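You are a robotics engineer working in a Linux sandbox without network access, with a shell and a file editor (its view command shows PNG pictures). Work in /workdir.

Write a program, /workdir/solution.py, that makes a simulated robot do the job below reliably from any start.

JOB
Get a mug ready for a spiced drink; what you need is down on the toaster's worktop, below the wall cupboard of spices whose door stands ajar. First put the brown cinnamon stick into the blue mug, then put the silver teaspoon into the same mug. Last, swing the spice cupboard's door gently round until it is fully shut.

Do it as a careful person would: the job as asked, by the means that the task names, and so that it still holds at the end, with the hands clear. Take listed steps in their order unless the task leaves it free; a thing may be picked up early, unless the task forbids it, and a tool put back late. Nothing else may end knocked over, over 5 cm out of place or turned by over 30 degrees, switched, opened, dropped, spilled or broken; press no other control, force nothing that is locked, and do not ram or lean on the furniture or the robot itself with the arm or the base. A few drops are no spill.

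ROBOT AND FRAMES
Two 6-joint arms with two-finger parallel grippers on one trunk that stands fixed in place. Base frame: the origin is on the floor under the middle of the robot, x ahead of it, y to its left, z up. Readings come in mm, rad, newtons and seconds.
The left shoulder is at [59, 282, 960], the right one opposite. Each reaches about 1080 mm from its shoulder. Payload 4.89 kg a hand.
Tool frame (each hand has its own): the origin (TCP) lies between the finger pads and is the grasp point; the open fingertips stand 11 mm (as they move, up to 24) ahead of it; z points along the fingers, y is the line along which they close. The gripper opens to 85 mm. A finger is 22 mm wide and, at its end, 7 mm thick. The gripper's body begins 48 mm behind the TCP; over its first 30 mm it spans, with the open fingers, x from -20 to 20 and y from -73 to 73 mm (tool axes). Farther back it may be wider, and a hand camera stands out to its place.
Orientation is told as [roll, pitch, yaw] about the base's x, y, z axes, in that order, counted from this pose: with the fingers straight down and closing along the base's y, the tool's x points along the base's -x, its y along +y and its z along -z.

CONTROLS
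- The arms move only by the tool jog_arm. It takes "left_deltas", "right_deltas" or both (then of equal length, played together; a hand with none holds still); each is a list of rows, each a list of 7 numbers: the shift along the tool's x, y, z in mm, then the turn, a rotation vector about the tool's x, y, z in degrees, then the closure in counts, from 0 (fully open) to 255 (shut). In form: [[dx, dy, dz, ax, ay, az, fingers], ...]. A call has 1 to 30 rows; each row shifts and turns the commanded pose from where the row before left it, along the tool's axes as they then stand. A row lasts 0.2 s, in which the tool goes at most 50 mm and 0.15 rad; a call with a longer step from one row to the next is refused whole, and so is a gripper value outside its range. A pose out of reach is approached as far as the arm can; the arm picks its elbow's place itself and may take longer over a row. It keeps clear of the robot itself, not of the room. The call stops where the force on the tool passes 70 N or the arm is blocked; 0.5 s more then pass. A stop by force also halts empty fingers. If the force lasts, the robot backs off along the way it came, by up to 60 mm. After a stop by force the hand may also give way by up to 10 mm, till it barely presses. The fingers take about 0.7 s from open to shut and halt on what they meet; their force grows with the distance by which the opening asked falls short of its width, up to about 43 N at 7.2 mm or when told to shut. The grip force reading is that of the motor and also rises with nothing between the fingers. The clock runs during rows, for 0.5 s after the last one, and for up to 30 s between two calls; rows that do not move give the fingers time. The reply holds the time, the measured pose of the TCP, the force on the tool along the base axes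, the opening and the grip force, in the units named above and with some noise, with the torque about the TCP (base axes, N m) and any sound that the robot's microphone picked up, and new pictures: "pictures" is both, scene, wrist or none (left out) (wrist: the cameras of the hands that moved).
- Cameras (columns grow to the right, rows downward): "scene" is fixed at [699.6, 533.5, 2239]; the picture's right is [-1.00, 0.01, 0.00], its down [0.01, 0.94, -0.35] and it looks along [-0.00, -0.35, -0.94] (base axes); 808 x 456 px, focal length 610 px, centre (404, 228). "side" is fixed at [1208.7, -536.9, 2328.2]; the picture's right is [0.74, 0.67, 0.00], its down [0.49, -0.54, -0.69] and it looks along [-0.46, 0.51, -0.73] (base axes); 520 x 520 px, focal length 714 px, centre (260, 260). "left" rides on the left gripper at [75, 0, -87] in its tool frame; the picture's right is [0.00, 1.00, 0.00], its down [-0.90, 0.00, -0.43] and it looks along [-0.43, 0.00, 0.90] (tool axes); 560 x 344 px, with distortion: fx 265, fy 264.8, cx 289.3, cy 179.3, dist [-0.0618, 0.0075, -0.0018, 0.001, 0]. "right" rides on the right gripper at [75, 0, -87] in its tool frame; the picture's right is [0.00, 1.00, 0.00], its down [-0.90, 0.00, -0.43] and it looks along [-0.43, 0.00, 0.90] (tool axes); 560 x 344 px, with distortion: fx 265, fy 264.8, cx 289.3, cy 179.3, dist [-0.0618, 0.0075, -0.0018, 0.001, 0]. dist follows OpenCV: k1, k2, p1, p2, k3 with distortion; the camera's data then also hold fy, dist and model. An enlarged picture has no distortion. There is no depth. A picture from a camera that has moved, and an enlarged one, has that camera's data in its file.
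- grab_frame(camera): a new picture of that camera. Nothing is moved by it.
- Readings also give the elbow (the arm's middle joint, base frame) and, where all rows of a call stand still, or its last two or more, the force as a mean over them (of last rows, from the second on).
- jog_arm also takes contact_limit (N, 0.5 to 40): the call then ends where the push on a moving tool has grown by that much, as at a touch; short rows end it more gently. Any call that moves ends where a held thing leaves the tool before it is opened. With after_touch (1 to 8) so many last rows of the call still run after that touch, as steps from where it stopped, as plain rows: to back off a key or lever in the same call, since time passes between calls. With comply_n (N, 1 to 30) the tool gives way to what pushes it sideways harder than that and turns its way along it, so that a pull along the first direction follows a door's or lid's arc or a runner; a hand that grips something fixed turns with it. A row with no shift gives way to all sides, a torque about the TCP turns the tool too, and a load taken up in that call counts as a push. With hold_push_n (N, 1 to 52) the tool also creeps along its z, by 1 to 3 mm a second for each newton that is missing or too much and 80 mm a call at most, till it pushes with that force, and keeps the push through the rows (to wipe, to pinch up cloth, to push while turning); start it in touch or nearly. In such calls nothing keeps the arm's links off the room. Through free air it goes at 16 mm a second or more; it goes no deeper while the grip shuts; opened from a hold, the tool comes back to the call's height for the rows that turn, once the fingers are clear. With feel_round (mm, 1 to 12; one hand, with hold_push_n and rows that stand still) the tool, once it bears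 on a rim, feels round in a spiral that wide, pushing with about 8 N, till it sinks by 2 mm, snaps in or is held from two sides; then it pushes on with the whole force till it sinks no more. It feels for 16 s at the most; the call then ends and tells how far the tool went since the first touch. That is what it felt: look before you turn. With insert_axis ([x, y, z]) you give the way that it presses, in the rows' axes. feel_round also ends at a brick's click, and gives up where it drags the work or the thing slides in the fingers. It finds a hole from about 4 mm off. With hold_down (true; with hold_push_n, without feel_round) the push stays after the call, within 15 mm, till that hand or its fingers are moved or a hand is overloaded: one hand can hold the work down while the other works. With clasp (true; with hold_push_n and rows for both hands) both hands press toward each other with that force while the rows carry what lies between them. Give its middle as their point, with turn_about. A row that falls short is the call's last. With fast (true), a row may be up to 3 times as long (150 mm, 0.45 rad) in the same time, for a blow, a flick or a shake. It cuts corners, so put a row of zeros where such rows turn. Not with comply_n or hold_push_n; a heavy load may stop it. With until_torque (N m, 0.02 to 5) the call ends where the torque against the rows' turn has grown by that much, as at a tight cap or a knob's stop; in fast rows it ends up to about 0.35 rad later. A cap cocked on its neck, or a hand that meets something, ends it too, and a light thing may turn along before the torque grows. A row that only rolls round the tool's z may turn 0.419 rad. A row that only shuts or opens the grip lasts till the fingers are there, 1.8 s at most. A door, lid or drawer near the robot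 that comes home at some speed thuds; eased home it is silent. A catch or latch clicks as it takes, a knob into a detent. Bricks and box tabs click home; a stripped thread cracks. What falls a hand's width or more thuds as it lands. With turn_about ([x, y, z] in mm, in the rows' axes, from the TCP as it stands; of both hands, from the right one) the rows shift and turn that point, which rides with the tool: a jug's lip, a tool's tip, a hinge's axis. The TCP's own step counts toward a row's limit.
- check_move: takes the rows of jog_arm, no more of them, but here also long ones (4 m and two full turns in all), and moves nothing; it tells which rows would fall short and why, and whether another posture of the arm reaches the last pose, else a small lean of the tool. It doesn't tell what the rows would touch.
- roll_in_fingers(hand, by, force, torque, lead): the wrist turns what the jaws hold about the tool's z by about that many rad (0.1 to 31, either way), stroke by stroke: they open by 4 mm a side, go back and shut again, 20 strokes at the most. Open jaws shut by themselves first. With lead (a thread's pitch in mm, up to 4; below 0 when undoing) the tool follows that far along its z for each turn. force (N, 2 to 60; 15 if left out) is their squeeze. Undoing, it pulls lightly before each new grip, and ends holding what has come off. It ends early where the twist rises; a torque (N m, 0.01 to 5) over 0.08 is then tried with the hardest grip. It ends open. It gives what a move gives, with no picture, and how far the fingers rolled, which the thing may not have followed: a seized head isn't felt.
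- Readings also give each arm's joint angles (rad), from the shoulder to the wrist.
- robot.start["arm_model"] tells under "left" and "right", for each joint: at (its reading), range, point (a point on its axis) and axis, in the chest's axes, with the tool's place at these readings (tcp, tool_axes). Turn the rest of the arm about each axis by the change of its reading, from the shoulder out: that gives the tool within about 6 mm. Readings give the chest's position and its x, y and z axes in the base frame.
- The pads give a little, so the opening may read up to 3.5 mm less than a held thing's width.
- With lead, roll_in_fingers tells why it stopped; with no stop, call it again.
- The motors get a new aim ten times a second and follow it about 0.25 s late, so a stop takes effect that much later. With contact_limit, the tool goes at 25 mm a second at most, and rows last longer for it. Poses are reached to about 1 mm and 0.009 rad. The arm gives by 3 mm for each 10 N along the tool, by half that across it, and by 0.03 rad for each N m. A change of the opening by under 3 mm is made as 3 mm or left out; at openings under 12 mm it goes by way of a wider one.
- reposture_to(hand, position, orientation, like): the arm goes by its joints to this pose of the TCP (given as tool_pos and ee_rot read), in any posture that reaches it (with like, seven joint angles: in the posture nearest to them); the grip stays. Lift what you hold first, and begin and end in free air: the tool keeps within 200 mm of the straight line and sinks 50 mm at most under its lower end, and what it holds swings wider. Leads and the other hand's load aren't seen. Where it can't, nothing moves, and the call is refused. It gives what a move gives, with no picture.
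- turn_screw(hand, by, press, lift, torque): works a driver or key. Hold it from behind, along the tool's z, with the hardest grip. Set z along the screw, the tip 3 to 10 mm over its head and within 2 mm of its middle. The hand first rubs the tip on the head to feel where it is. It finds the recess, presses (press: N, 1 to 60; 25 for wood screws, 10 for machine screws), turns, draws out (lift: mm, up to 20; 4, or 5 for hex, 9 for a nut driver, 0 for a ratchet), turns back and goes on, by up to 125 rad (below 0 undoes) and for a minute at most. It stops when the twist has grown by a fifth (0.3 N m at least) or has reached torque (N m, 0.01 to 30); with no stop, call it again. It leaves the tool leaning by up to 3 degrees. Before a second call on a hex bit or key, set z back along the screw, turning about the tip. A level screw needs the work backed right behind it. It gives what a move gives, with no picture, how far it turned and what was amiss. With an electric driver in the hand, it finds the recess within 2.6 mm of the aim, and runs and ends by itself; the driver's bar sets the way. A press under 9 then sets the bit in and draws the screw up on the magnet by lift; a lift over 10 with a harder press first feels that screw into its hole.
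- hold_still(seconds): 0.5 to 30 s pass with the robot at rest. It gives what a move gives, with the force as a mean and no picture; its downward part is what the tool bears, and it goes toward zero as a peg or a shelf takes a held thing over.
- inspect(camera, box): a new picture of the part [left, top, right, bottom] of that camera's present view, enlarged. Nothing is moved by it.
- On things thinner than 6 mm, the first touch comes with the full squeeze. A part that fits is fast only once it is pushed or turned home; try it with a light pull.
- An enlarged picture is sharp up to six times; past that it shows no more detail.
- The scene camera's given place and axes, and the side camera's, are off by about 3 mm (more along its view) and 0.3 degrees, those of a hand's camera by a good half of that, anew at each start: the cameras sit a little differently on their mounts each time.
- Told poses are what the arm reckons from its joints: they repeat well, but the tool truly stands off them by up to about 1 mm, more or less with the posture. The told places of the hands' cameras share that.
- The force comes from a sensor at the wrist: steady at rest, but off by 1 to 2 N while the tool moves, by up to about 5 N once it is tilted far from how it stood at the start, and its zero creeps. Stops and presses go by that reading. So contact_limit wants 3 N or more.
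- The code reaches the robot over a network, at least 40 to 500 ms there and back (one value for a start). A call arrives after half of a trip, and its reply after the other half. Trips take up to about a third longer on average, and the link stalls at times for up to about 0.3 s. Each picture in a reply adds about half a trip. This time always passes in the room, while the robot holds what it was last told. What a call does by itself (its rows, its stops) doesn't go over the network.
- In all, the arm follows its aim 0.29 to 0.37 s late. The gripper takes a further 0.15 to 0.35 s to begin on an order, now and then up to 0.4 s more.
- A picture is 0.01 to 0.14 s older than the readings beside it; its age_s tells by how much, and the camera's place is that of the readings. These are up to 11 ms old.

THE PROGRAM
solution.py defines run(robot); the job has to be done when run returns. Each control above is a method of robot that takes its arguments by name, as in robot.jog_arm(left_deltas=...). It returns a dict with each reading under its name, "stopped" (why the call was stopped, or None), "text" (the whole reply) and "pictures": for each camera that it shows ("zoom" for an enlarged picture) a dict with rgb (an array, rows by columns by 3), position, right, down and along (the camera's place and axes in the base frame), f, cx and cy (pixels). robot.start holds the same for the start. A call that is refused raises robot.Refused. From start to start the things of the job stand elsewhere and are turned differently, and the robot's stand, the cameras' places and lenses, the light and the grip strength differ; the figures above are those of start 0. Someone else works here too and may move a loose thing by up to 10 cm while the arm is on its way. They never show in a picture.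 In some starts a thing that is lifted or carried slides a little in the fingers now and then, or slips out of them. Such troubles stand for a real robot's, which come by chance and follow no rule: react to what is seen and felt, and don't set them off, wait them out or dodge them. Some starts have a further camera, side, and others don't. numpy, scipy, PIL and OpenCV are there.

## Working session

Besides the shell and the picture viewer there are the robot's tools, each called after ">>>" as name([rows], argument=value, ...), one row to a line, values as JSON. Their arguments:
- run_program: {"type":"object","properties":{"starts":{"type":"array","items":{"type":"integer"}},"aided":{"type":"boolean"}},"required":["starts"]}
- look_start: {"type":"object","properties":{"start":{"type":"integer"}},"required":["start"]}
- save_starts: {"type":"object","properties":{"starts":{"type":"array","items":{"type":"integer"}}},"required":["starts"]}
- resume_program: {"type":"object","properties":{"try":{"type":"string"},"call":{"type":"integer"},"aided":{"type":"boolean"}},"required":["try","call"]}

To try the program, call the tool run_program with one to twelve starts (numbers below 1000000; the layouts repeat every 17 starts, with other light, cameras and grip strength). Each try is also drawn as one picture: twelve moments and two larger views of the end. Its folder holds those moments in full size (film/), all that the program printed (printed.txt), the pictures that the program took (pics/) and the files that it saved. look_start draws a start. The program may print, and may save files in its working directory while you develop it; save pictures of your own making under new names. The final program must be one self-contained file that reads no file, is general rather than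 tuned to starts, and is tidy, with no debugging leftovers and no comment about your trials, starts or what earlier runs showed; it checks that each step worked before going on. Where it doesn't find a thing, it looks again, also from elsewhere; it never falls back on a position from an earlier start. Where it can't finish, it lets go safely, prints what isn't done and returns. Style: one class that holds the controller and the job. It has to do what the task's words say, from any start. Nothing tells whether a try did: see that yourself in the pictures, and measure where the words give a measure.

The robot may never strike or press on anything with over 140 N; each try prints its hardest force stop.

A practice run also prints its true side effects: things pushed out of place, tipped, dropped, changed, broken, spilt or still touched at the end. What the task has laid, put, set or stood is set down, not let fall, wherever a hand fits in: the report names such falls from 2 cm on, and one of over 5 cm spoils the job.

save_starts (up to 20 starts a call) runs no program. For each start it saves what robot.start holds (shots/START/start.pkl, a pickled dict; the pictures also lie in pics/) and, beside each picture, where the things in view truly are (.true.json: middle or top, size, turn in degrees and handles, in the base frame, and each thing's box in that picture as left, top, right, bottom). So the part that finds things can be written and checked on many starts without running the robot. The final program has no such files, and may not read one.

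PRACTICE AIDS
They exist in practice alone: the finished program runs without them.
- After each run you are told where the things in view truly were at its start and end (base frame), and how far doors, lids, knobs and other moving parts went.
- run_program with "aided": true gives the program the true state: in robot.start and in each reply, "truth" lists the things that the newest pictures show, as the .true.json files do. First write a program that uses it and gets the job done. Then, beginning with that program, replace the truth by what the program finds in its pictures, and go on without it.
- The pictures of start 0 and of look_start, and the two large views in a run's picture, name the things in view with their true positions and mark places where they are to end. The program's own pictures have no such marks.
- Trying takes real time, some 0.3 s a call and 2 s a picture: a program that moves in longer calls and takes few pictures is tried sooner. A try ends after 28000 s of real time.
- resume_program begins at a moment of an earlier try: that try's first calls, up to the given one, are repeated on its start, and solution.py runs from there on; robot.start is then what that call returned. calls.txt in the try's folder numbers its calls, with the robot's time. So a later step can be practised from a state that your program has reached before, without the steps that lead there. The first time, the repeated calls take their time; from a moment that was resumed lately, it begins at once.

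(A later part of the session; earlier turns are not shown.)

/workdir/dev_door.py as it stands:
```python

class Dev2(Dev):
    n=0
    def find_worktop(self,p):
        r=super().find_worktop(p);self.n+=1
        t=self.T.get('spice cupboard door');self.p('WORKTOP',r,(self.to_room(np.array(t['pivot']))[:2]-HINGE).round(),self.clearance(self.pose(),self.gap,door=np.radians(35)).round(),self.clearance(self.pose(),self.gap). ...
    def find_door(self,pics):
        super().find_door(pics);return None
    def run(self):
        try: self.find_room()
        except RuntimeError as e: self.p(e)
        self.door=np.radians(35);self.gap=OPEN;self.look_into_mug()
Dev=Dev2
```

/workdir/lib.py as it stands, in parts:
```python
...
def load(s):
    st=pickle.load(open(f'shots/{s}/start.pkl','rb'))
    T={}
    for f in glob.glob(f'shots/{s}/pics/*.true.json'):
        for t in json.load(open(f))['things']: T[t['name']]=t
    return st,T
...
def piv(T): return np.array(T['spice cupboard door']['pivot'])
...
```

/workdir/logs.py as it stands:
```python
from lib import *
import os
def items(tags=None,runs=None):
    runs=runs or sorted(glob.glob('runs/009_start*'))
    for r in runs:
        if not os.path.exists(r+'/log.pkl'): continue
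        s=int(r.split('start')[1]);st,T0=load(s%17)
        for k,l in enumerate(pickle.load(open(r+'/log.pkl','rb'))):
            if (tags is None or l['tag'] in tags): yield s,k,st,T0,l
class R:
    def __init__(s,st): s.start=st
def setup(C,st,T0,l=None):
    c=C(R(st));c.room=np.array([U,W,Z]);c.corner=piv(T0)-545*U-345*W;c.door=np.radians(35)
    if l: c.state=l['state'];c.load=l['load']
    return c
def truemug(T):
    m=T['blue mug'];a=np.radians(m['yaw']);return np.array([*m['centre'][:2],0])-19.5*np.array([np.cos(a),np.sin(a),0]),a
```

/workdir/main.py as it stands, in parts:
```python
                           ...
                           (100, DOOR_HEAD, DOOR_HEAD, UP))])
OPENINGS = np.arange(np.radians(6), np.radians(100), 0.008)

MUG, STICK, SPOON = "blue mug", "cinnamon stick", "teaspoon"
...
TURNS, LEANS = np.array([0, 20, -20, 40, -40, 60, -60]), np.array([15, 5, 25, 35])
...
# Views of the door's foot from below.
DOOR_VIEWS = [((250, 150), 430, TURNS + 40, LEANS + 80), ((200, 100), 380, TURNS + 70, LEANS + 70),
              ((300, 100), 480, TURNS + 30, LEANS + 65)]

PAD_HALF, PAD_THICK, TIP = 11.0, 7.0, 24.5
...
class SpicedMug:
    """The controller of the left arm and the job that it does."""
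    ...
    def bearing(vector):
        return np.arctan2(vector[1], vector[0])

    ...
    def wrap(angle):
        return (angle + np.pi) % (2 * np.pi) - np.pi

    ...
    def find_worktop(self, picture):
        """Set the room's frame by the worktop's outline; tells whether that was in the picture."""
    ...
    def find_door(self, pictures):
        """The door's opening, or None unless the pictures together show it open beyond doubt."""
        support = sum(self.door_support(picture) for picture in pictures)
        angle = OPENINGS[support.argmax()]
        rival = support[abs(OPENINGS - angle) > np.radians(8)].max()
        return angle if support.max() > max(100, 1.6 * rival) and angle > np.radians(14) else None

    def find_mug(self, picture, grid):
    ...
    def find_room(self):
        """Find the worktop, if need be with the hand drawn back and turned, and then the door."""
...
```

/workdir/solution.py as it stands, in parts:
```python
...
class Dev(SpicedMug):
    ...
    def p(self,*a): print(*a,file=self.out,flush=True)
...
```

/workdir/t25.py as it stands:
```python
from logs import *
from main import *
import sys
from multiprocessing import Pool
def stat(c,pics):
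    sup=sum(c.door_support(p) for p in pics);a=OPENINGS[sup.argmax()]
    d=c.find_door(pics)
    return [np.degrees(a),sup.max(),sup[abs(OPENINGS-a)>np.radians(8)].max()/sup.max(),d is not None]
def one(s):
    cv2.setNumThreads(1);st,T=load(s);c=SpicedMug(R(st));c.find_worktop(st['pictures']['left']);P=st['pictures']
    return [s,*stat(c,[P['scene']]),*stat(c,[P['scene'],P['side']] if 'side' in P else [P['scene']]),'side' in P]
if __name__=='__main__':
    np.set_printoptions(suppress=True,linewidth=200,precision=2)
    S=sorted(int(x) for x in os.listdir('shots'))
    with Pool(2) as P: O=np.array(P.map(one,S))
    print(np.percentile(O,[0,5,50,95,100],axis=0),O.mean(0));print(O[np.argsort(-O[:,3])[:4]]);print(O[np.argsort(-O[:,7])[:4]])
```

>>> run_program(starts=[0,3,9,12], aided=true)

```text
start 0: the program ran to its end; ended at 29 s after 18 calls; force stops 0; side effects: none; picture: runs/023_start0/film.png
truly, at the start (base frame, mm): cinnamon stick middle [743.0, 391.0, 914.0], turned 142.0 degrees; tea mug top [632.0, 356.0, 916.0], turned -6.0 degrees; teaspoon middle [750.0, 197.0, 913.0], turned 33.0 degrees; spice cupboard door middle [891.0, 225.0, 1673.0], turned to 35.0 degrees (shut 0.0, open 100.0); blue mug middle [651.0, 354.0, 956.0], turned -6.0 degrees; cooker front right burner knob middle [471.0, 353.0, 818.0], turned to 0.0 degrees (shut 0.0, open 170.0); cooker back right burner knob middle [427.0, 397.0, 818.0], turned to -0.0 degrees (shut 0.0, open 170.0)
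truly, at the end (base frame, mm): cinnamon stick middle [743.0, 391.0, 914.0], turned 142.0 degrees; tea mug top [632.0, 356.0, 916.0], turned -6.0 degrees; teaspoon middle [750.0, 197.0, 913.0], turned 33.0 degrees; spice cupboard door middle [891.0, 225.0, 1673.0], turned to 35.0 degrees (shut 0.0, open 100.0); blue mug middle [651.0, 354.0, 956.0], turned -6.0 degrees; cooker front right burner knob middle [471.0, 353.0, 818.0], turned to 0.0 degrees (shut 0.0, open 170.0); dishwasher power button middle [563.0, 288.0, 771.0], slid to -0.0 (shut 0.0, open 2.0); cooker back right burner knob middle [427.0, 397.0, 818.0], turned to -0.0 degrees (shut 0.0, open 170.0); dishwasher program dial middle [627.0, 211.0, 777.0], turned to 0.0 degrees (shut 0.0, open 240.0); bean jar middle [873.0, 612.0, 1027.0], turned -60.0 degrees; cooker back left burner knob middle [383.0, 441.0, 818.0], turned to -0.0 degrees (shut 0.0, open 170.0); toaster middle [996.0, 426.0, 1005.0], turned 45.0 degrees; toaster lever middle [1018.0, 404.0, 1036.0], slid to -0.0 (shut 0.0, open 76.0); cooker front left burner knob middle [339.0, 485.0, 818.0], turned to 0.0 degrees (shut 0.0, open 170.0)
truly, parts that move: spice cupboard door turns from 0 (shut) to 100 (open) degrees: 35 at the start, 35 to 35 on the way, 35 at the end; cooker front right burner knob turns from 0 (shut) to 170 (open) degrees: 0 at the start, 0 to 0 on the way, 0 at the end; cooker back right burner knob turns from 0 (shut) to 170 (open) degrees: -0 at the start, -0 to -0 on the way, -0 at the end; cooker back left burner knob turns from 0 (shut) to 170 (open) degrees: -0 at the start, -0 to -0 on the way, -0 at the end; dishwasher power button slides from 0 (shut) to 2 (open) mm: -0 at the start, -0 to -0 on the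 way, -0 at the end; dishwasher program dial turns from 0 (shut) to 240 (open) degrees: 0 at the start, 0 to 0 on the way, 0 at the end; toaster lever slides from 0 (shut) to 76 (open) mm: -0 at the start, -0 to -0 on the way, -0 at the end; cooker front left burner knob turns from 0 (shut) to 170 (open) degrees: 0 at the start, 0 to 0 on the way, 0 at the end
obs 9 t 29.0 picks 0

start 3: the program ran to its end; ended at 32 s after 18 calls; force stops 0; side effects: none; picture: runs/023_start3/film.png
truly, at the start (base frame, mm): cinnamon stick middle [815.0, 297.0, 914.0], turned 105.0 degrees; tea mug top [716.0, 438.0, 916.0], turned 4.0 degrees; teaspoon middle [912.0, 264.0, 913.0], turned 23.0 degrees; spice cupboard door middle [891.0, 225.0, 1673.0], turned to 35.0 degrees (shut 0.0, open 100.0); blue mug middle [734.0, 440.0, 956.0], turned 4.0 degrees; cooker front right burner knob middle [471.0, 353.0, 818.0], turned to 0.0 degrees (shut 0.0, open 170.0); cooker back right burner knob middle [427.0, 397.0, 818.0], turned to -0.0 degrees (shut 0.0, open 170.0)
truly, at the end (base frame, mm): cinnamon stick middle [815.0, 297.0, 914.0], turned 105.0 degrees; tea mug top [716.0, 438.0, 916.0], turned 4.0 degrees; teaspoon middle [912.0, 264.0, 913.0], turned 23.0 degrees; spice cupboard door middle [891.0, 225.0, 1673.0], turned to 35.0 degrees (shut 0.0, open 100.0); blue mug middle [734.0, 440.0, 956.0], turned 4.0 degrees; bean jar middle [873.0, 612.0, 1027.0], turned -60.0 degrees; toaster middle [996.0, 426.0, 1005.0], turned 45.0 degrees; toaster lever middle [1018.0, 404.0, 1036.0], slid to -0.0 (shut 0.0, open 76.0); turmeric jar middle [905.0, 524.0, 1365.0], turned -68.0 degrees; bag of onions middle [707.0, 771.0, 990.0], turned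 -135.0 degrees; paprika jar middle [890.0, 586.0, 1365.0], turned -42.0 degrees; cumin jar middle [947.0, 482.0, 1365.0], turned -45.0 degrees; turmeric jar middle [947.0, 565.0, 1365.0], turned -38.0 degrees; cooker front right burner knob middle [471.0, 353.0, 818.0], turned to 0.0 degrees (shut 0.0, open 170.0); oregano jar middle [987.0, 444.0, 1365.0], turned -33.0 degrees; dishwasher power button middle [563.0, 288.0, 771.0], slid to -0.0 (shut 0.0, open 2.0)
truly, parts that move: spice cupboard door turns from 0 (shut) to 100 (open) degrees: 35 at the start, 35 to 35 on the way, 35 at the end; cooker front right burner knob turns from 0 (shut) to 170 (open) degrees: 0 at the start, 0 to 0 on the way, 0 at the end; cooker back right burner knob turns from 0 (shut) to 170 (open) degrees: -0 at the start, -0 to -0 on the way, -0 at the end; cooker back left burner knob turns from 0 (shut) to 170 (open) degrees: -0 at the start, -0 to -0 on the way, -0 at the end; toaster lever slides from 0 (shut) to 76 (open) mm: -0 at the start, -0 to -0 on the way, -0 at the end; dishwasher power button slides from 0 (shut) to 2 (open) mm: -0 at the start, -0 to -0 on the way, -0 at the end
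obs 9 t 31.6 picks 0

start 9: the program ran to its end; ended at 39 s after 23 calls; force stops 0; side effects: none; picture: runs/023_start9/film.png
truly, at the start (base frame, mm): cinnamon stick middle [959.0, 71.0, 914.0], turned 25.0 degrees; tea mug top [824.0, 290.0, 916.0], turned 67.0 degrees; teaspoon middle [715.0, 194.0, 913.0], turned 12.0 degrees; spice cupboard door middle [891.0, 225.0, 1673.0], turned to 35.0 degrees (shut 0.0, open 100.0); cooker front right burner knob middle [471.0, 353.0, 818.0], turned to 0.0 degrees (shut 0.0, open 170.0); blue mug middle [832.0, 307.0, 956.0], turned 67.0 degrees; cooker back right burner knob middle [427.0, 397.0, 818.0], turned to -0.0 degrees (shut 0.0, open 170.0)
truly, at the end (base frame, mm): cinnamon stick middle [959.0, 71.0, 914.0], turned 25.0 degrees; tea mug top [824.0, 290.0, 916.0], turned 67.0 degrees; teaspoon middle [715.0, 194.0, 913.0], turned 12.0 degrees; spice cupboard door middle [891.0, 225.0, 1673.0], turned to 35.0 degrees (shut 0.0, open 100.0); blue mug middle [832.0, 307.0, 956.0], turned 67.0 degrees; toaster lever middle [1018.0, 404.0, 1036.0], slid to -0.0 (shut 0.0, open 76.0); toaster middle [996.0, 426.0, 1005.0], turned 45.0 degrees; bean jar middle [873.0, 612.0, 1027.0], turned -60.0 degrees; dishwasher program dial middle [627.0, 211.0, 777.0], turned to 0.0 degrees (shut 0.0, open 240.0); turmeric jar middle [905.0, 524.0, 1365.0], turned -68.0 degrees; ginger jar middle [1068.0, 359.0, 1365.0], turned -32.0 degrees; dishwasher start button middle [814.0, 37.0, 771.0], slid to -0.0 (shut 0.0, open 2.0); toaster cord middle [1082.0, 562.0, 944.0]; dishwasher power button middle [563.0, 288.0, 771.0], slid to -0.0 (shut 0.0, open 2.0); turmeric jar middle [947.0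, 565.0, 1365.0], turned -38.0 degrees; thyme jar middle [1122.0, 336.0, 1365.0], turned -59.0 degrees
truly, parts that move: spice cupboard door turns from 0 (shut) to 100 (open) degrees: 35 at the start, 35 to 35 on the way, 35 at the end; cooker front right burner knob turns from 0 (shut) to 170 (open) degrees: 0 at the start, 0 to 0 on the way, 0 at the end; cooker back right burner knob turns from 0 (shut) to 170 (open) degrees: -0 at the start, -0 to -0 on the way, -0 at the end; cooker back left burner knob turns from 0 (shut) to 170 (open) degrees: -0 at the start, -0 to -0 on the way, -0 at the end; dishwasher program dial turns from 0 (shut) to 240 (open) degrees: 0 at the start, 0 to 0 on the way, 0 at the end; dishwasher power button slides from 0 (shut) to 2 (open) mm: -0 at the start, -0 to -0 on the way, -0 at the end; toaster lever slides from 0 (shut) to 76 (open) mm: -0 at the start, -0 to -0 on the way, -0 at the end; dishwasher start button slides from 0 (shut) to 2 (open) mm: -0 at the start, -0 to -0 on the way, -0 at the end
obs 11 t 39.0 picks 0

start 12: the program ran to its end; ended at 37 s after 21 calls; force stops 0; side effects: none; picture: runs/023_start12/film.png
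truly, at the start (base frame, mm): cinnamon stick middle [579.0, 295.0, 914.0], turned -34.0 degrees; tea mug top [713.0, 349.0, 916.0], turned -42.0 degrees; teaspoon middle [833.0, 236.0, 913.0], turned 71.0 degrees; spice cupboard door middle [820.0, 295.0, 1673.0], turned to 35.0 degrees (shut 0.0, open 100.0); blue mug middle [727.0, 336.0, 956.0], turned -42.0 degrees; cooker front right burner knob middle [400.0, 424.0, 818.0], turned to 0.0 degrees (shut 0.0, open 170.0)
truly, at the end (base frame, mm): cinnamon stick middle [579.0, 295.0, 914.0], turned -34.0 degrees; tea mug top [713.0, 349.0, 916.0], turned -42.0 degrees; teaspoon middle [833.0, 236.0, 913.0], turned 71.0 degrees; spice cupboard door middle [820.0, 295.0, 1673.0], turned to 35.0 degrees (shut 0.0, open 100.0); blue mug middle [727.0, 336.0, 956.0], turned -42.0 degrees; toaster middle [925.0, 496.0, 1005.0], turned 45.0 degrees; dishwasher program dial middle [557.0, 282.0, 777.0], turned to 0.0 degrees (shut 0.0, open 240.0); bean jar middle [803.0, 682.0, 1027.0], turned -60.0 degrees; cooker front right burner knob middle [400.0, 424.0, 818.0], turned to 0.0 degrees (shut 0.0, open 170.0); cumin jar middle [877.0, 553.0, 1365.0], turned -45.0 degrees; toaster browning dial middle [1045.0, 418.0, 948.0], turned to 100.0 degrees (shut 0.0, open 250.0); turmeric jar middle [834.0, 594.0, 1365.0], turned -68.0 degrees; oregano jar middle [916.0, 515.0, 1365.0], turned -33.0 degrees; dishwasher start button middle [743.0, 108.0, 771.0], slid to -0.0 (shut 0.0, open 2.0); cinnamon jar middle [968.0, 483.0, 1365.0], turned -45.0 degrees; ginger jar middle [997.0, 430.0, 1365.0], turned -32.0 degrees
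truly, parts that move: spice cupboard door turns from 0 (shut) to 100 (open) degrees: 35 at the start, 35 to 35 on the way, 35 at the end; cooker front right burner knob turns from 0 (shut) to 170 (open) degrees: 0 at the start, 0 to 0 on the way, 0 at the end; dishwasher program dial turns from 0 (shut) to 240 (open) degrees: 0 at the start, 0 to 0 on the way, 0 at the end; dishwasher start button slides from 0 (shut) to 2 (open) mm: -0 at the start, -0 to -0 on the way, -0 at the end; toaster cancel button slides from 0 (shut) to 2 (open) mm: -0 at the start, -0 to -0 on the way, -0 at the end; toaster browning dial turns from 0 (shut) to 250 (open) degrees: 100 at the start, 100 to 100 on the way, 100 at the end
obs 10 t 36.5 picks 0
```

```bash
cd /workdir && cp main.py solution.py; for s in 0 3 9 12; do grep -E "DOOR|WORKTOP|NO PLAN|not in" runs/023_start$s/dev.txt | cut -c1-150; echo; done; cat > t27.py <<'E'
from logs import *
from main import *
from t25 import stat
np.set_printoptions(suppress=True,linewidth=200,precision=2)
rows=[]
for r in sorted(glob.glob('runs/023_start*')):
    s=int(r.split('start')[1]);st,T=load(s%17);c=SpicedMug(R(st));c.find_worktop(st['pictures']['left'])
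    L=[l for l in pickle.load(open(r+'/log.pkl','rb')) if l['pose'][4]>1]
    print(s,*[np.array(stat(c,[l['pic']])) for l in L],np.array(stat(c,[l['pic'] for l in L])))
    rows.append(np.hstack([l['pic']['rgb'][::-1,::-1,::-1] for l in L]+[np.zeros((344,560,3),np.uint8)]*(3-len(L))))
cv2.imwrite('v3.png',cv2.resize(np.vstack(rows[:2]),None,fx=.8,fy=.8))
E
python t27.py
```

```text
WORKTOP True [-3. -0.] [ 61. 215. 307.] [ 61. 215. 307.]
WORKTOP True [ 3. -8.] [140. 214. 306.] [140. 214. 306.]
WORKTOP True [-1. -0.] [127. 215. 307.] [127. 215. 307.]
WORKTOP True [-0. -2.] [128. 214. 306.] [128. 214. 306.]
DOOR 2 34.9 best 34.9 393 rival -65
DOOR 3 34.9 best 34.9 512 rival -130
DOOR 1 36.3 best 36.3 130 rival 59
DOOR 4 34.9 best 34.9 598 rival -40
DOOR 1 None best 6.0 147 rival 110
DOOR 5 34.9 best 34.9 650 rival 116
DOOR 1 None best 6.5 158 rival 117
the cupboard's door is not in sight

WORKTOP True [  5. -16.] [ 63. 216. 308.] [ 63. 216. 308.]
WORKTOP True [  9. -27.] [140. 215. 307.] [140. 215. 307.]
WORKTOP True [ 0. -8.] [127. 215. 307.] [127. 215. 307.]
WORKTOP True [-3. -1.] [127. 215. 307.] [127. 215. 307.]
DOOR 2 35.3 best 35.3 409 rival 10
DOOR 3 35.8 best 35.8 542 rival 63
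DOOR 1 None best 36.3 142 rival 95
DOOR 4 35.8 best 35.8 663 rival 161
DOOR 1 None best 36.3 124 rival 105
DOOR 5 35.8 best 35.8 735 rival 304
DOOR 1 None best 6.0 142 rival 125
the cupboard's door is not in sight

WORKTOP True [ 4. -2.] [ 56. 214. 306.] [ 56. 214. 306.]
WORKTOP True [-0. 10.] [140. 213. 305.] [140. 213. 305.]
WORKTOP True [-1. 11.] [127. 214. 306.] [127. 214. 306.]
WORKTOP True [2. 7.] [128. 214. 306.] [128. 214. 306.]
DOOR 2 34.9 best 34.9 386 rival 8
DOOR 3 34.9 best 34.9 491 rival 24
DOOR 1 35.3 best 35.3 121 rival 31
DOOR 4 34.9 best 34.9 576 rival 141
DOOR 1 None best 6.0 135 rival 94
DOOR 5 34.9 best 34.9 625 rival 310
DOOR 1 None best 6.0 169 rival 124
the cupboard's door is not in sight

WORKTOP True [2. 4.] [ 14. 215. 307.] [-24. 215. 307.]
WORKTOP True [3. 0.] [100. 214. 306.] [ 87. 214. 306.]
WORKTOP True [5. 8.] [ 96. 214. 306.] [ 84. 214. 306.]
WORKTOP True [5. 2.] [107. 214. 306.] [ 87. 214. 306.]
DOOR 2 34.9 best 34.9 342 rival 141
DOOR 3 34.9 best 34.9 438 rival 138
DOOR 1 None best 35.3 112 rival 88
DOOR 4 35.3 best 35.3 540 rival 230
DOOR 1 None best 6.5 158 rival 113
DOOR 5 35.3 best 35.3 637 rival 366
DOOR 1 None best 6.0 137 rival 97
the cupboard's door is not in sight

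0 [ 36.25 134.79   0.6    1.  ] [  6.   134.88   0.82   0.  ] [  6.92 157.23   0.77   0.  ] [  6.   370.06   0.82   0.  ]
12 [ 35.79 116.85   0.77   0.  ] [  6.   160.38   0.75   0.  ] [  6.   135.43   0.71   0.  ] [  6.   386.08   0.84   0.  ]
3 [ 36.71 132.18   0.74   0.  ] [ 36.25 120.37   0.81   0.  ] [  6.   159.88   0.81   0.  ] [  6.   352.04   0.9    0.  ]
9 [ 36.71 122.77   0.38   1.  ] [  6.   136.55   0.69   0.  ] [  6.   167.04   0.7    0.  ] [  6.   349.93   0.79   0.  ]
```

View /workdir/v3.png

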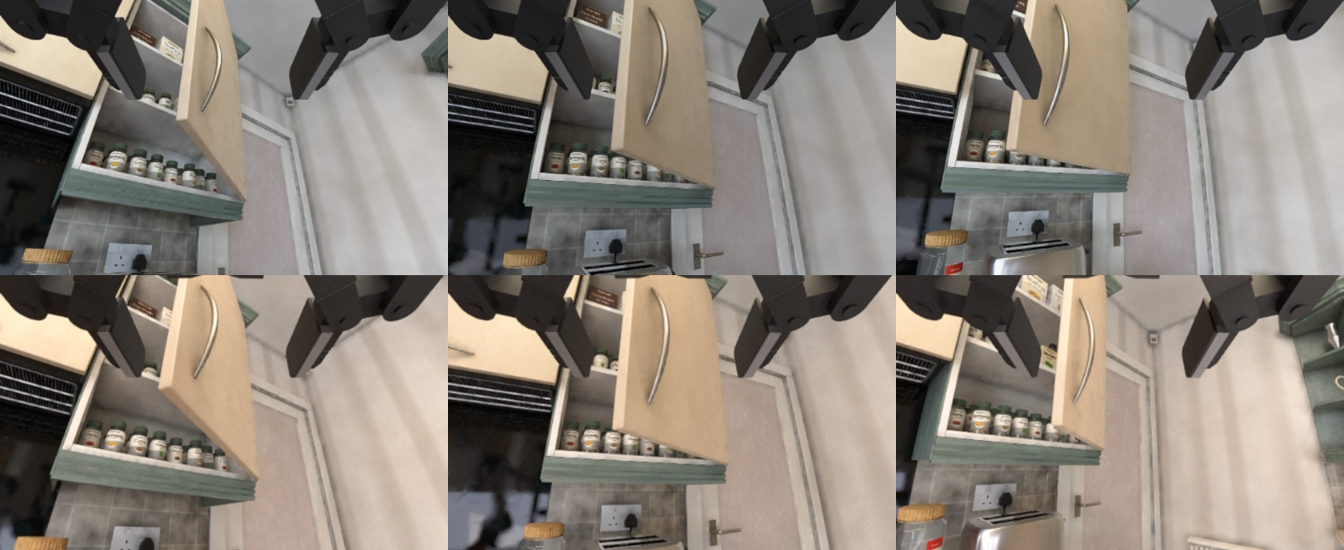

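```bash
cd /workdir && python - <<'E'
s=open('main.py').read()
s=s.replace('''OPENINGS = np.arange(np.radians(6), np.radians(100), 0.008)
''','''# Nearer to shut than these openings, the door's outline can't be told from the cupboard's.
OPENINGS = np.arange(np.radians(14), np.radians(100), 0.008)
''')
s=s.replace('''        angle = OPENINGS[support.argmax()]
        rival = support[abs(OPENINGS - angle) > np.radians(8)].max()
        return angle if support.max() > max(100, 1.6 * rival) and angle > np.radians(14) else None
''','''        angle = OPENINGS[support.argmax()]
        needed = max(65 + 30 * len(pictures), 1.6 * support[abs(OPENINGS - angle) > np.radians(8)].max())
        return angle if support.max() > needed and angle > OPENINGS[5] else None
''')
open('main.py','w').write(s)
E
python t27.py; python t25.py; python t26.py | cut -c1-110
```

```text
0 [ 36.46 134.    -0.43   1.  ] [ 36.46 111.63   0.68   0.  ] [ 14.46 123.94   0.49   0.  ] [ 36.46 306.73   0.45   1.  ]
12 [ 35.54 117.86   0.04   1.  ] [ 36.92 118.59   0.63   0.  ] [35.54 96.96 -0.11  1.  ] [ 36.92 326.1    0.18   1.  ]
3 [ 36.46 130.16  -0.28   1.  ] [ 36.   115.7    0.66   0.  ] [ 16.29 128.03   0.57   0.  ] [ 36.46 311.99   0.5    1.  ]
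9 [ 36.46 124.16  -0.17   1.  ] [36.92 94.88  0.63  0.  ] [ 14.   121.63   0.48   0.  ] [ 36.46 272.54   0.59   1.  ]
[[   0.     33.25  113.27   -0.4     1.     33.71  279.27   -0.39    1.      1.  ]
 [   4.8    34.53  129.73   -0.24    1.     34.17  290.13   -0.28    1.      1.  ]
 [2009.     35.08  165.81    0.19    1.     35.08  346.31   -0.04    1.      1.  ]
 [2052.2    36.55  257.28    0.38    1.     35.54  451.15    0.48    1.      1.  ]
 [2057.     38.29  314.61    0.46    1.     36.    471.61    0.55    1.      1.  ]] [1255.05   35.34  175.21    0.13    1.     34.91  356.1    -0.      1.      1.  ]
[[2012.     35.08  137.73    0.46    1.     34.63  343.     -0.04    1.      1.  ]
 [2051.     35.54  146.33    0.43    1.     34.63  336.66   -0.09    1.      1.  ]
 [2001.     34.63  148.13    0.42    1.     34.63  302.71   -0.1     1.      1.  ]
 [2002.     38.29  143.07    0.42    1.     35.54  279.43    0.08    1.      1.  ]]
[[2025.     34.63  165.81    0.29    1.     34.63  322.05    0.55    1.      1.  ]
 [2046.     35.08  145.44    0.27    1.     35.08  290.53    0.54    1.      1.  ]
 [  27.     34.63  150.33    0.13    1.     34.63  321.01    0.54    1.      1.  ]
 [2049.     35.54  198.5     0.19    1.     34.17  371.68    0.53    1.      1.  ]]
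1700 [ 36.46 124.82   0.13   1.  ] [ 36.46 132.34   0.15   1.  ] [14.   28.36 -1.18  0.  ]
1701 [ 35.08 224.4    0.13   1.  ] [ 35.08 236.45   0.14   1.  ] [74.5   5.6   0.14  0.  ]
1702 [ 36.  253.1  -0.2   1. ] [ 36.   279.05  -0.18   1.  ] [ 83.67 -46.85   1.19   0.  ]
1703 [ 36.   196.2    0.06   1.  ] [ 36.   218.72   0.05   1.  ] [ 67.17 -14.23   1.86   0.  ]
1704 [ 35.08 162.69   0.19   1.  ] [ 35.08 177.55   0.24   1.  ] [ 14.   -24.43   1.48   0.  ]
1705 [ 36.   162.22   0.15   1.  ] [ 36.   165.57   0.13   1.  ] [14.92 46.87 -0.75  0.  ]
1706 [ 35.54 142.25   0.33   1.  ] [ 35.54 173.29   0.28   1.  ] [14.   65.34 -0.49  0.  ]
1707 [ 35.08 180.94  -0.06   1.  ] [ 35.08 218.78  -0.05   1.  ] [ 82.3  -13.21   1.01   0.  ]
1708 [ 35.08 327.64  -0.16   1.  ] [ 35.08 314.29  -0.17   1.  ] [ 93.3  -53.17   1.17   0.  ]
1709 [ 35.08 193.85   0.     1.  ]
1710 [ 36.   169.12   0.3    1.  ] [ 36.   192.16   0.27   1.  ] [14.   39.34 -0.21  0.  ]
1711 [ 36.46 132.71   0.39   1.  ] [ 36.92 151.84   0.36   1.  ] [14.   80.82 -0.26  0.  ]
1712 [ 35.54 184.98  -0.39   1.  ] [ 35.54 145.55  -0.51   1.  ] [ 35.54 142.8   -0.54   1.  ]
1713 [ 36.92 140.88   0.36   1.  ] [ 35.08 170.     0.26   1.  ] [14.    8.89  0.04  0.  ]
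1714 [ 35.08 188.1    0.09   1.  ] [ 35.08 188.5    0.09   1.  ] [ 87.8  -46.44   1.2    0.  ]
1715 [ 35.08 195.38  -0.07   1.  ] [ 35.08 199.18  -0.1    1.  ] [ 69.46 -46.71   1.42   0.  ]
1716 [ 35.54 146.8    0.12   1.  ] [ 35.54 146.46   0.14   1.  ] [15.83 37.35 -0.89  0.  ]
```

```bash
cd /workdir && python - <<'E'
s=open('main.py').read()
s=s.replace('''DOOR_VIEWS = [((250, 150), 430, TURNS + 40, LEANS + 80), ((200, 100), 380, TURNS + 70, LEANS + 70),
              ((300, 100), 480, TURNS + 30, LEANS + 65)]
''','''DOOR_VIEWS = [((250, 150), 430, TURNS + 40, LEANS + 80), ((250, 150), 400, TURNS + 55, LEANS + 92)]
''')
s=s.replace("angle > OPENINGS[5]","angle > OPENINGS[8]")
open('main.py','w').write(s)
E
sed -i 's/return r and self.n>=4/return r/; s/self.door=np.radians(35);self.gap=OPEN;self.look_into_mug()/self.door=np.radians(35);self.gap=OPEN;self.look_into_mug();self.p("LOOKED")/' dev_door.py
cat main.py dev.py dev_door.py > solution.py
python - <<'E'
import sys;sys.path.insert(0,'/workdir')
import os;os.chdir('/workdir')
from logs import *
print([(s,tuple(piv(load(s)[1])[:2].astype(int).tolist())) for s in range(17)])
E
```

```text
[(0, (1146, 170)), (1, (1146, 170)), (2, (1146, 170)), (3, (1146, 170)), (4, (1076, 241)), (5, (1111, 206)), (6, (1111, 206)), (7, (1076, 241)), (8, (1076, 241)), (9, (1146, 170)), (10, (1111, 206)), (11, (1076, 241)), (12, (1076, 241)), (13, (1111, 206)), (14, (1076, 241)), (15, (1111, 206)), (16, (1111, 206))]
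```

>>> run_program(starts=[5,12,15], aided=true)

```text
start 5: the program ran to its end; ended at 17 s after 10 calls; force stops 0; side effects: none; picture: runs/024_start5/film.png
truly, at the start (base frame, mm): cinnamon stick middle [839.0, 60.0, 914.0], turned 71.0 degrees; tea mug top [607.0, 390.0, 916.0], turned 136.0 degrees; teaspoon middle [711.0, 205.0, 913.0], turned -135.0 degrees; spice cupboard door middle [855.0, 260.0, 1673.0], turned to 35.0 degrees (shut 0.0, open 100.0); blue mug middle [594.0, 403.0, 956.0], turned 136.0 degrees; cooker front right burner knob middle [435.0, 389.0, 818.0], turned to 0.0 degrees (shut 0.0, open 170.0)
truly, at the end (base frame, mm): cinnamon stick middle [839.0, 60.0, 914.0], turned 71.0 degrees; tea mug top [607.0, 390.0, 916.0], turned 136.0 degrees; teaspoon middle [711.0, 205.0, 913.0], turned -135.0 degrees; spice cupboard door middle [855.0, 260.0, 1673.0], turned to 35.0 degrees (shut 0.0, open 100.0); blue mug middle [594.0, 403.0, 956.0], turned 136.0 degrees; cooker front right burner knob middle [435.0, 389.0, 818.0], turned to 0.0 degrees (shut 0.0, open 170.0); dishwasher power button middle [528.0, 323.0, 771.0], slid to -0.0 (shut 0.0, open 2.0); dishwasher program dial middle [592.0, 246.0, 777.0], turned to 0.0 degrees (shut 0.0, open 240.0); cooker back right burner knob middle [391.0, 432.0, 818.0], turned to -0.0 degrees (shut 0.0, open 170.0); bean jar middle [838.0, 647.0, 1027.0], turned -60.0 degrees; toaster middle [960.0, 461.0, 1005.0], turned 45.0 degrees; cooker back left burner knob middle [348.0, 476.0, 818.0], turned to -0.0 degrees (shut 0.0, open 170.0); toaster lever middle [982.0, 439.0, 1036.0], slid to -0.0 (shut 0.0, open 76.0); turmeric jar middle [870.0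, 559.0, 1365.0], turned -68.0 degrees; cumin jar middle [912.0, 517.0, 1365.0], turned -45.0 degrees; bag of onions middle [672.0, 806.0, 990.0], turned -135.0 degrees
truly, parts that move: spice cupboard door turns from 0 (shut) to 100 (open) degrees: 35 at the start, 35 to 35 on the way, 35 at the end; cooker front right burner knob turns from 0 (shut) to 170 (open) degrees: 0 at the start, 0 to 0 on the way, 0 at the end; dishwasher program dial turns from 0 (shut) to 240 (open) degrees: 0 at the start, 0 to 0 on the way, 0 at the end; dishwasher power button slides from 0 (shut) to 2 (open) mm: -0 at the start, -0 to -0 on the way, -0 at the end; cooker back right burner knob turns from 0 (shut) to 170 (open) degrees: -0 at the start, -0 to -0 on the way, -0 at the end; cooker back left burner knob turns from 0 (shut) to 170 (open) degrees: -0 at the start, -0 to -0 on the way, -0 at the end; toaster lever slides from 0 (shut) to 76 (open) mm: -0 at the start, -0 to -0 on the way, -0 at the end
obs 5 t 16.8 picks 0

start 12: the program ran to its end; ended at 17 s after 10 calls; force stops 0; side effects: none; picture: runs/024_start12/film.png
truly, at the start (base frame, mm): cinnamon stick middle [579.0, 295.0, 914.0], turned -34.0 degrees; tea mug top [713.0, 349.0, 916.0], turned -42.0 degrees; teaspoon middle [833.0, 236.0, 913.0], turned 71.0 degrees; spice cupboard door middle [820.0, 295.0, 1673.0], turned to 35.0 degrees (shut 0.0, open 100.0); blue mug middle [727.0, 336.0, 956.0], turned -42.0 degrees; cooker front right burner knob middle [400.0, 424.0, 818.0], turned to 0.0 degrees (shut 0.0, open 170.0)
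truly, at the end (base frame, mm): cinnamon stick middle [579.0, 295.0, 914.0], turned -34.0 degrees; tea mug top [713.0, 349.0, 916.0], turned -42.0 degrees; teaspoon middle [833.0, 236.0, 913.0], turned 71.0 degrees; spice cupboard door middle [820.0, 295.0, 1673.0], turned to 35.0 degrees (shut 0.0, open 100.0); blue mug middle [727.0, 336.0, 956.0], turned -42.0 degrees; toaster middle [925.0, 496.0, 1005.0], turned 45.0 degrees; dishwasher program dial middle [557.0, 282.0, 777.0], turned to 0.0 degrees (shut 0.0, open 240.0); bean jar middle [803.0, 682.0, 1027.0], turned -60.0 degrees; cumin jar middle [877.0, 553.0, 1365.0], turned -45.0 degrees; cooker front right burner knob middle [400.0, 424.0, 818.0], turned to 0.0 degrees (shut 0.0, open 170.0); toaster browning dial middle [1045.0, 418.0, 948.0], turned to 100.0 degrees (shut 0.0, open 250.0); turmeric jar middle [834.0, 594.0, 1365.0], turned -68.0 degrees; oregano jar middle [916.0, 515.0, 1365.0], turned -33.0 degrees; dishwasher start button middle [743.0, 108.0, 771.0], slid to -0.0 (shut 0.0, open 2.0); cinnamon jar middle [968.0, 483.0, 1365.0], turned -45.0 degrees; ginger jar middle [997.0, 430.0, 1365.0], turned -32.0 degrees
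truly, parts that move: spice cupboard door turns from 0 (shut) to 100 (open) degrees: 35 at the start, 35 to 35 on the way, 35 at the end; cooker front right burner knob turns from 0 (shut) to 170 (open) degrees: 0 at the start, 0 to 0 on the way, 0 at the end; dishwasher program dial turns from 0 (shut) to 240 (open) degrees: 0 at the start, 0 to 0 on the way, 0 at the end; toaster cancel button slides from 0 (shut) to 2 (open) mm: -0 at the start, -0 to -0 on the way, -0 at the end; toaster browning dial turns from 0 (shut) to 250 (open) degrees: 100 at the start, 100 to 100 on the way, 100 at the end; dishwasher start button slides from 0 (shut) to 2 (open) mm: -0 at the start, -0 to -0 on the way, -0 at the end
obs 5 t 17.0 picks 0

start 15: the program ran to its end; ended at 19 s after 10 calls; force stops 0; side effects: none; picture: runs/024_start15/film.png
truly, at the start (base frame, mm): cinnamon stick middle [815.0, 209.0, 914.0], turned -50.0 degrees; tea mug top [764.0, 422.0, 916.0], turned 133.0 degrees; teaspoon middle [693.0, 245.0, 913.0], turned -104.0 degrees; spice cupboard door middle [855.0, 260.0, 1673.0], turned to 35.0 degrees (shut 0.0, open 100.0); blue mug middle [752.0, 436.0, 956.0], turned 133.0 degrees; cooker front right burner knob middle [435.0, 389.0, 818.0], turned to 0.0 degrees (shut 0.0, open 170.0)
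truly, at the end (base frame, mm): cinnamon stick middle [815.0, 209.0, 914.0], turned -50.0 degrees; tea mug top [764.0, 422.0, 916.0], turned 133.0 degrees; teaspoon middle [693.0, 245.0, 913.0], turned -104.0 degrees; spice cupboard door middle [855.0, 260.0, 1673.0], turned to 35.0 degrees (shut 0.0, open 100.0); blue mug middle [752.0, 436.0, 956.0], turned 133.0 degrees; toaster middle [960.0, 461.0, 1005.0], turned 45.0 degrees; toaster lever middle [982.0, 439.0, 1036.0], slid to -0.0 (shut 0.0, open 76.0); bean jar middle [838.0, 647.0, 1027.0], turned -60.0 degrees; turmeric jar middle [870.0, 559.0, 1365.0], turned -68.0 degrees; cumin jar middle [912.0, 517.0, 1365.0], turned -45.0 degrees; paprika jar middle [855.0, 621.0, 1365.0], turned -42.0 degrees; turmeric jar middle [911.0, 600.0, 1365.0], turned -38.0 degrees; cumin jar middle [953.0, 558.0, 1365.0], turned -52.0 degrees; toaster cord middle [1046.0, 597.0, 944.0]; oregano jar middle [994.0, 522.0, 1365.0], turned -27.0 degrees; ginger jar middle [1033.0, 395.0, 1365.0], turned -32.0 degrees
truly, parts that move: spice cupboard door turns from 0 (shut) to 100 (open) degrees: 35 at the start, 35 to 35 on the way, 35 at the end; cooker front right burner knob turns from 0 (shut) to 170 (open) degrees: 0 at the start, 0 to 0 on the way, 0 at the end; dishwasher program dial turns from 0 (shut) to 240 (open) degrees: 0 at the start, 0 to 0 on the way, 0 at the end; toaster lever slides from 0 (shut) to 76 (open) mm: -0 at the start, -0 to -0 on the way, -0 at the end
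obs 5 t 18.2 picks 0
```

```bash
cd /workdir && cp main.py solution.py; for s in 5 12 15; do grep -E "DOOR|NO PLAN|LOOKED" runs/024_start$s/dev.txt | cut -c1-150; echo; done; python -m pyflakes main.py 2>/dev/null; awk 'length>120{print FILENAME": "FNR}' main.py
cat > t28.py <<'E'
from logs import *
from main import *
import sys
from multiprocessing import Pool
class R2(R):
    def grab_frame(s,camera): return s.start
def one(s):
    cv2.setNumThreads(1);st,T=load(s);c=SpicedMug(R2(st));c.find_room()
    out=[s]
    for n in (MUG,STICK,SPOON):
        if n not in c.places: out+=[-1,0];continue
        t=T[n];a=np.radians(t['yaw']);ce=np.array([*t['centre'][:2],0]);p=c.places[n]
        if n==MUG: out+=[np.linalg.norm(p-truemug(T)[0]),0]
        else:
            b=c.bearing(p[1]-p[0])-a;b=c.wrap(b) if n==SPOON else c.wrap(2*b)/2
            out+=[np.linalg.norm(p.mean(0)-ce),abs(np.degrees(b))]
    return out
if __name__=='__main__':
    np.set_printoptions(suppress=True,linewidth=200,precision=1)
    S=sorted(int(x) for x in os.listdir('shots'))
    with Pool(2) as P: O=np.array(P.map(one,S))
    print('unseen',(O[:,[1,3,5]]<0).sum(0));print(np.percentile(O,[50,95,100],axis=0));print(O[(O[:,1:]>10).any(1)])
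E
time python t28.py
```

```text
DOOR 2 35.1 best 35.1 313 rival -6
DOOR 3 35.1 best 35.1 411 rival -92
DOOR 1 36.9 best 36.9 141 rival 7
DOOR 4 35.5 best 35.5 541 rival -176
DOOR 1 36.0 best 36.0 154 rival -54
LOOKED

DOOR 2 35.1 best 35.1 299 rival 141
DOOR 3 35.1 best 35.1 397 rival 133
DOOR 1 36.5 best 36.5 112 rival 8
DOOR 4 35.5 best 35.5 514 rival 57
DOOR 1 36.0 best 36.0 130 rival -49
LOOKED

DOOR 2 35.5 best 35.5 316 rival -2
DOOR 3 35.5 best 35.5 428 rival -21
DOOR 1 36.9 best 36.9 147 rival -11
DOOR 4 35.5 best 35.5 559 rival -94
DOOR 1 36.5 best 36.5 157 rival -52
LOOKED

unseen [19 14  2]
[[2009.     2.7    0.     2.2    0.3    2.9    1.1]
 [2052.2    5.6    0.     5.5    2.5    7.5    3.2]
 [2057.     8.1    0.     8.4    3.4  210.9  180. ]]
[[   3.    -1.     0.     8.4    0.1  210.9  180. ]
 [2009.    -1.     0.     4.3    0.1  210.7  179.1]
 [2036.    -1.     0.     4.3    0.3  192.   148.5]]
real	0m54.935s
user	1m38.911s
sys	0m3.458s
```

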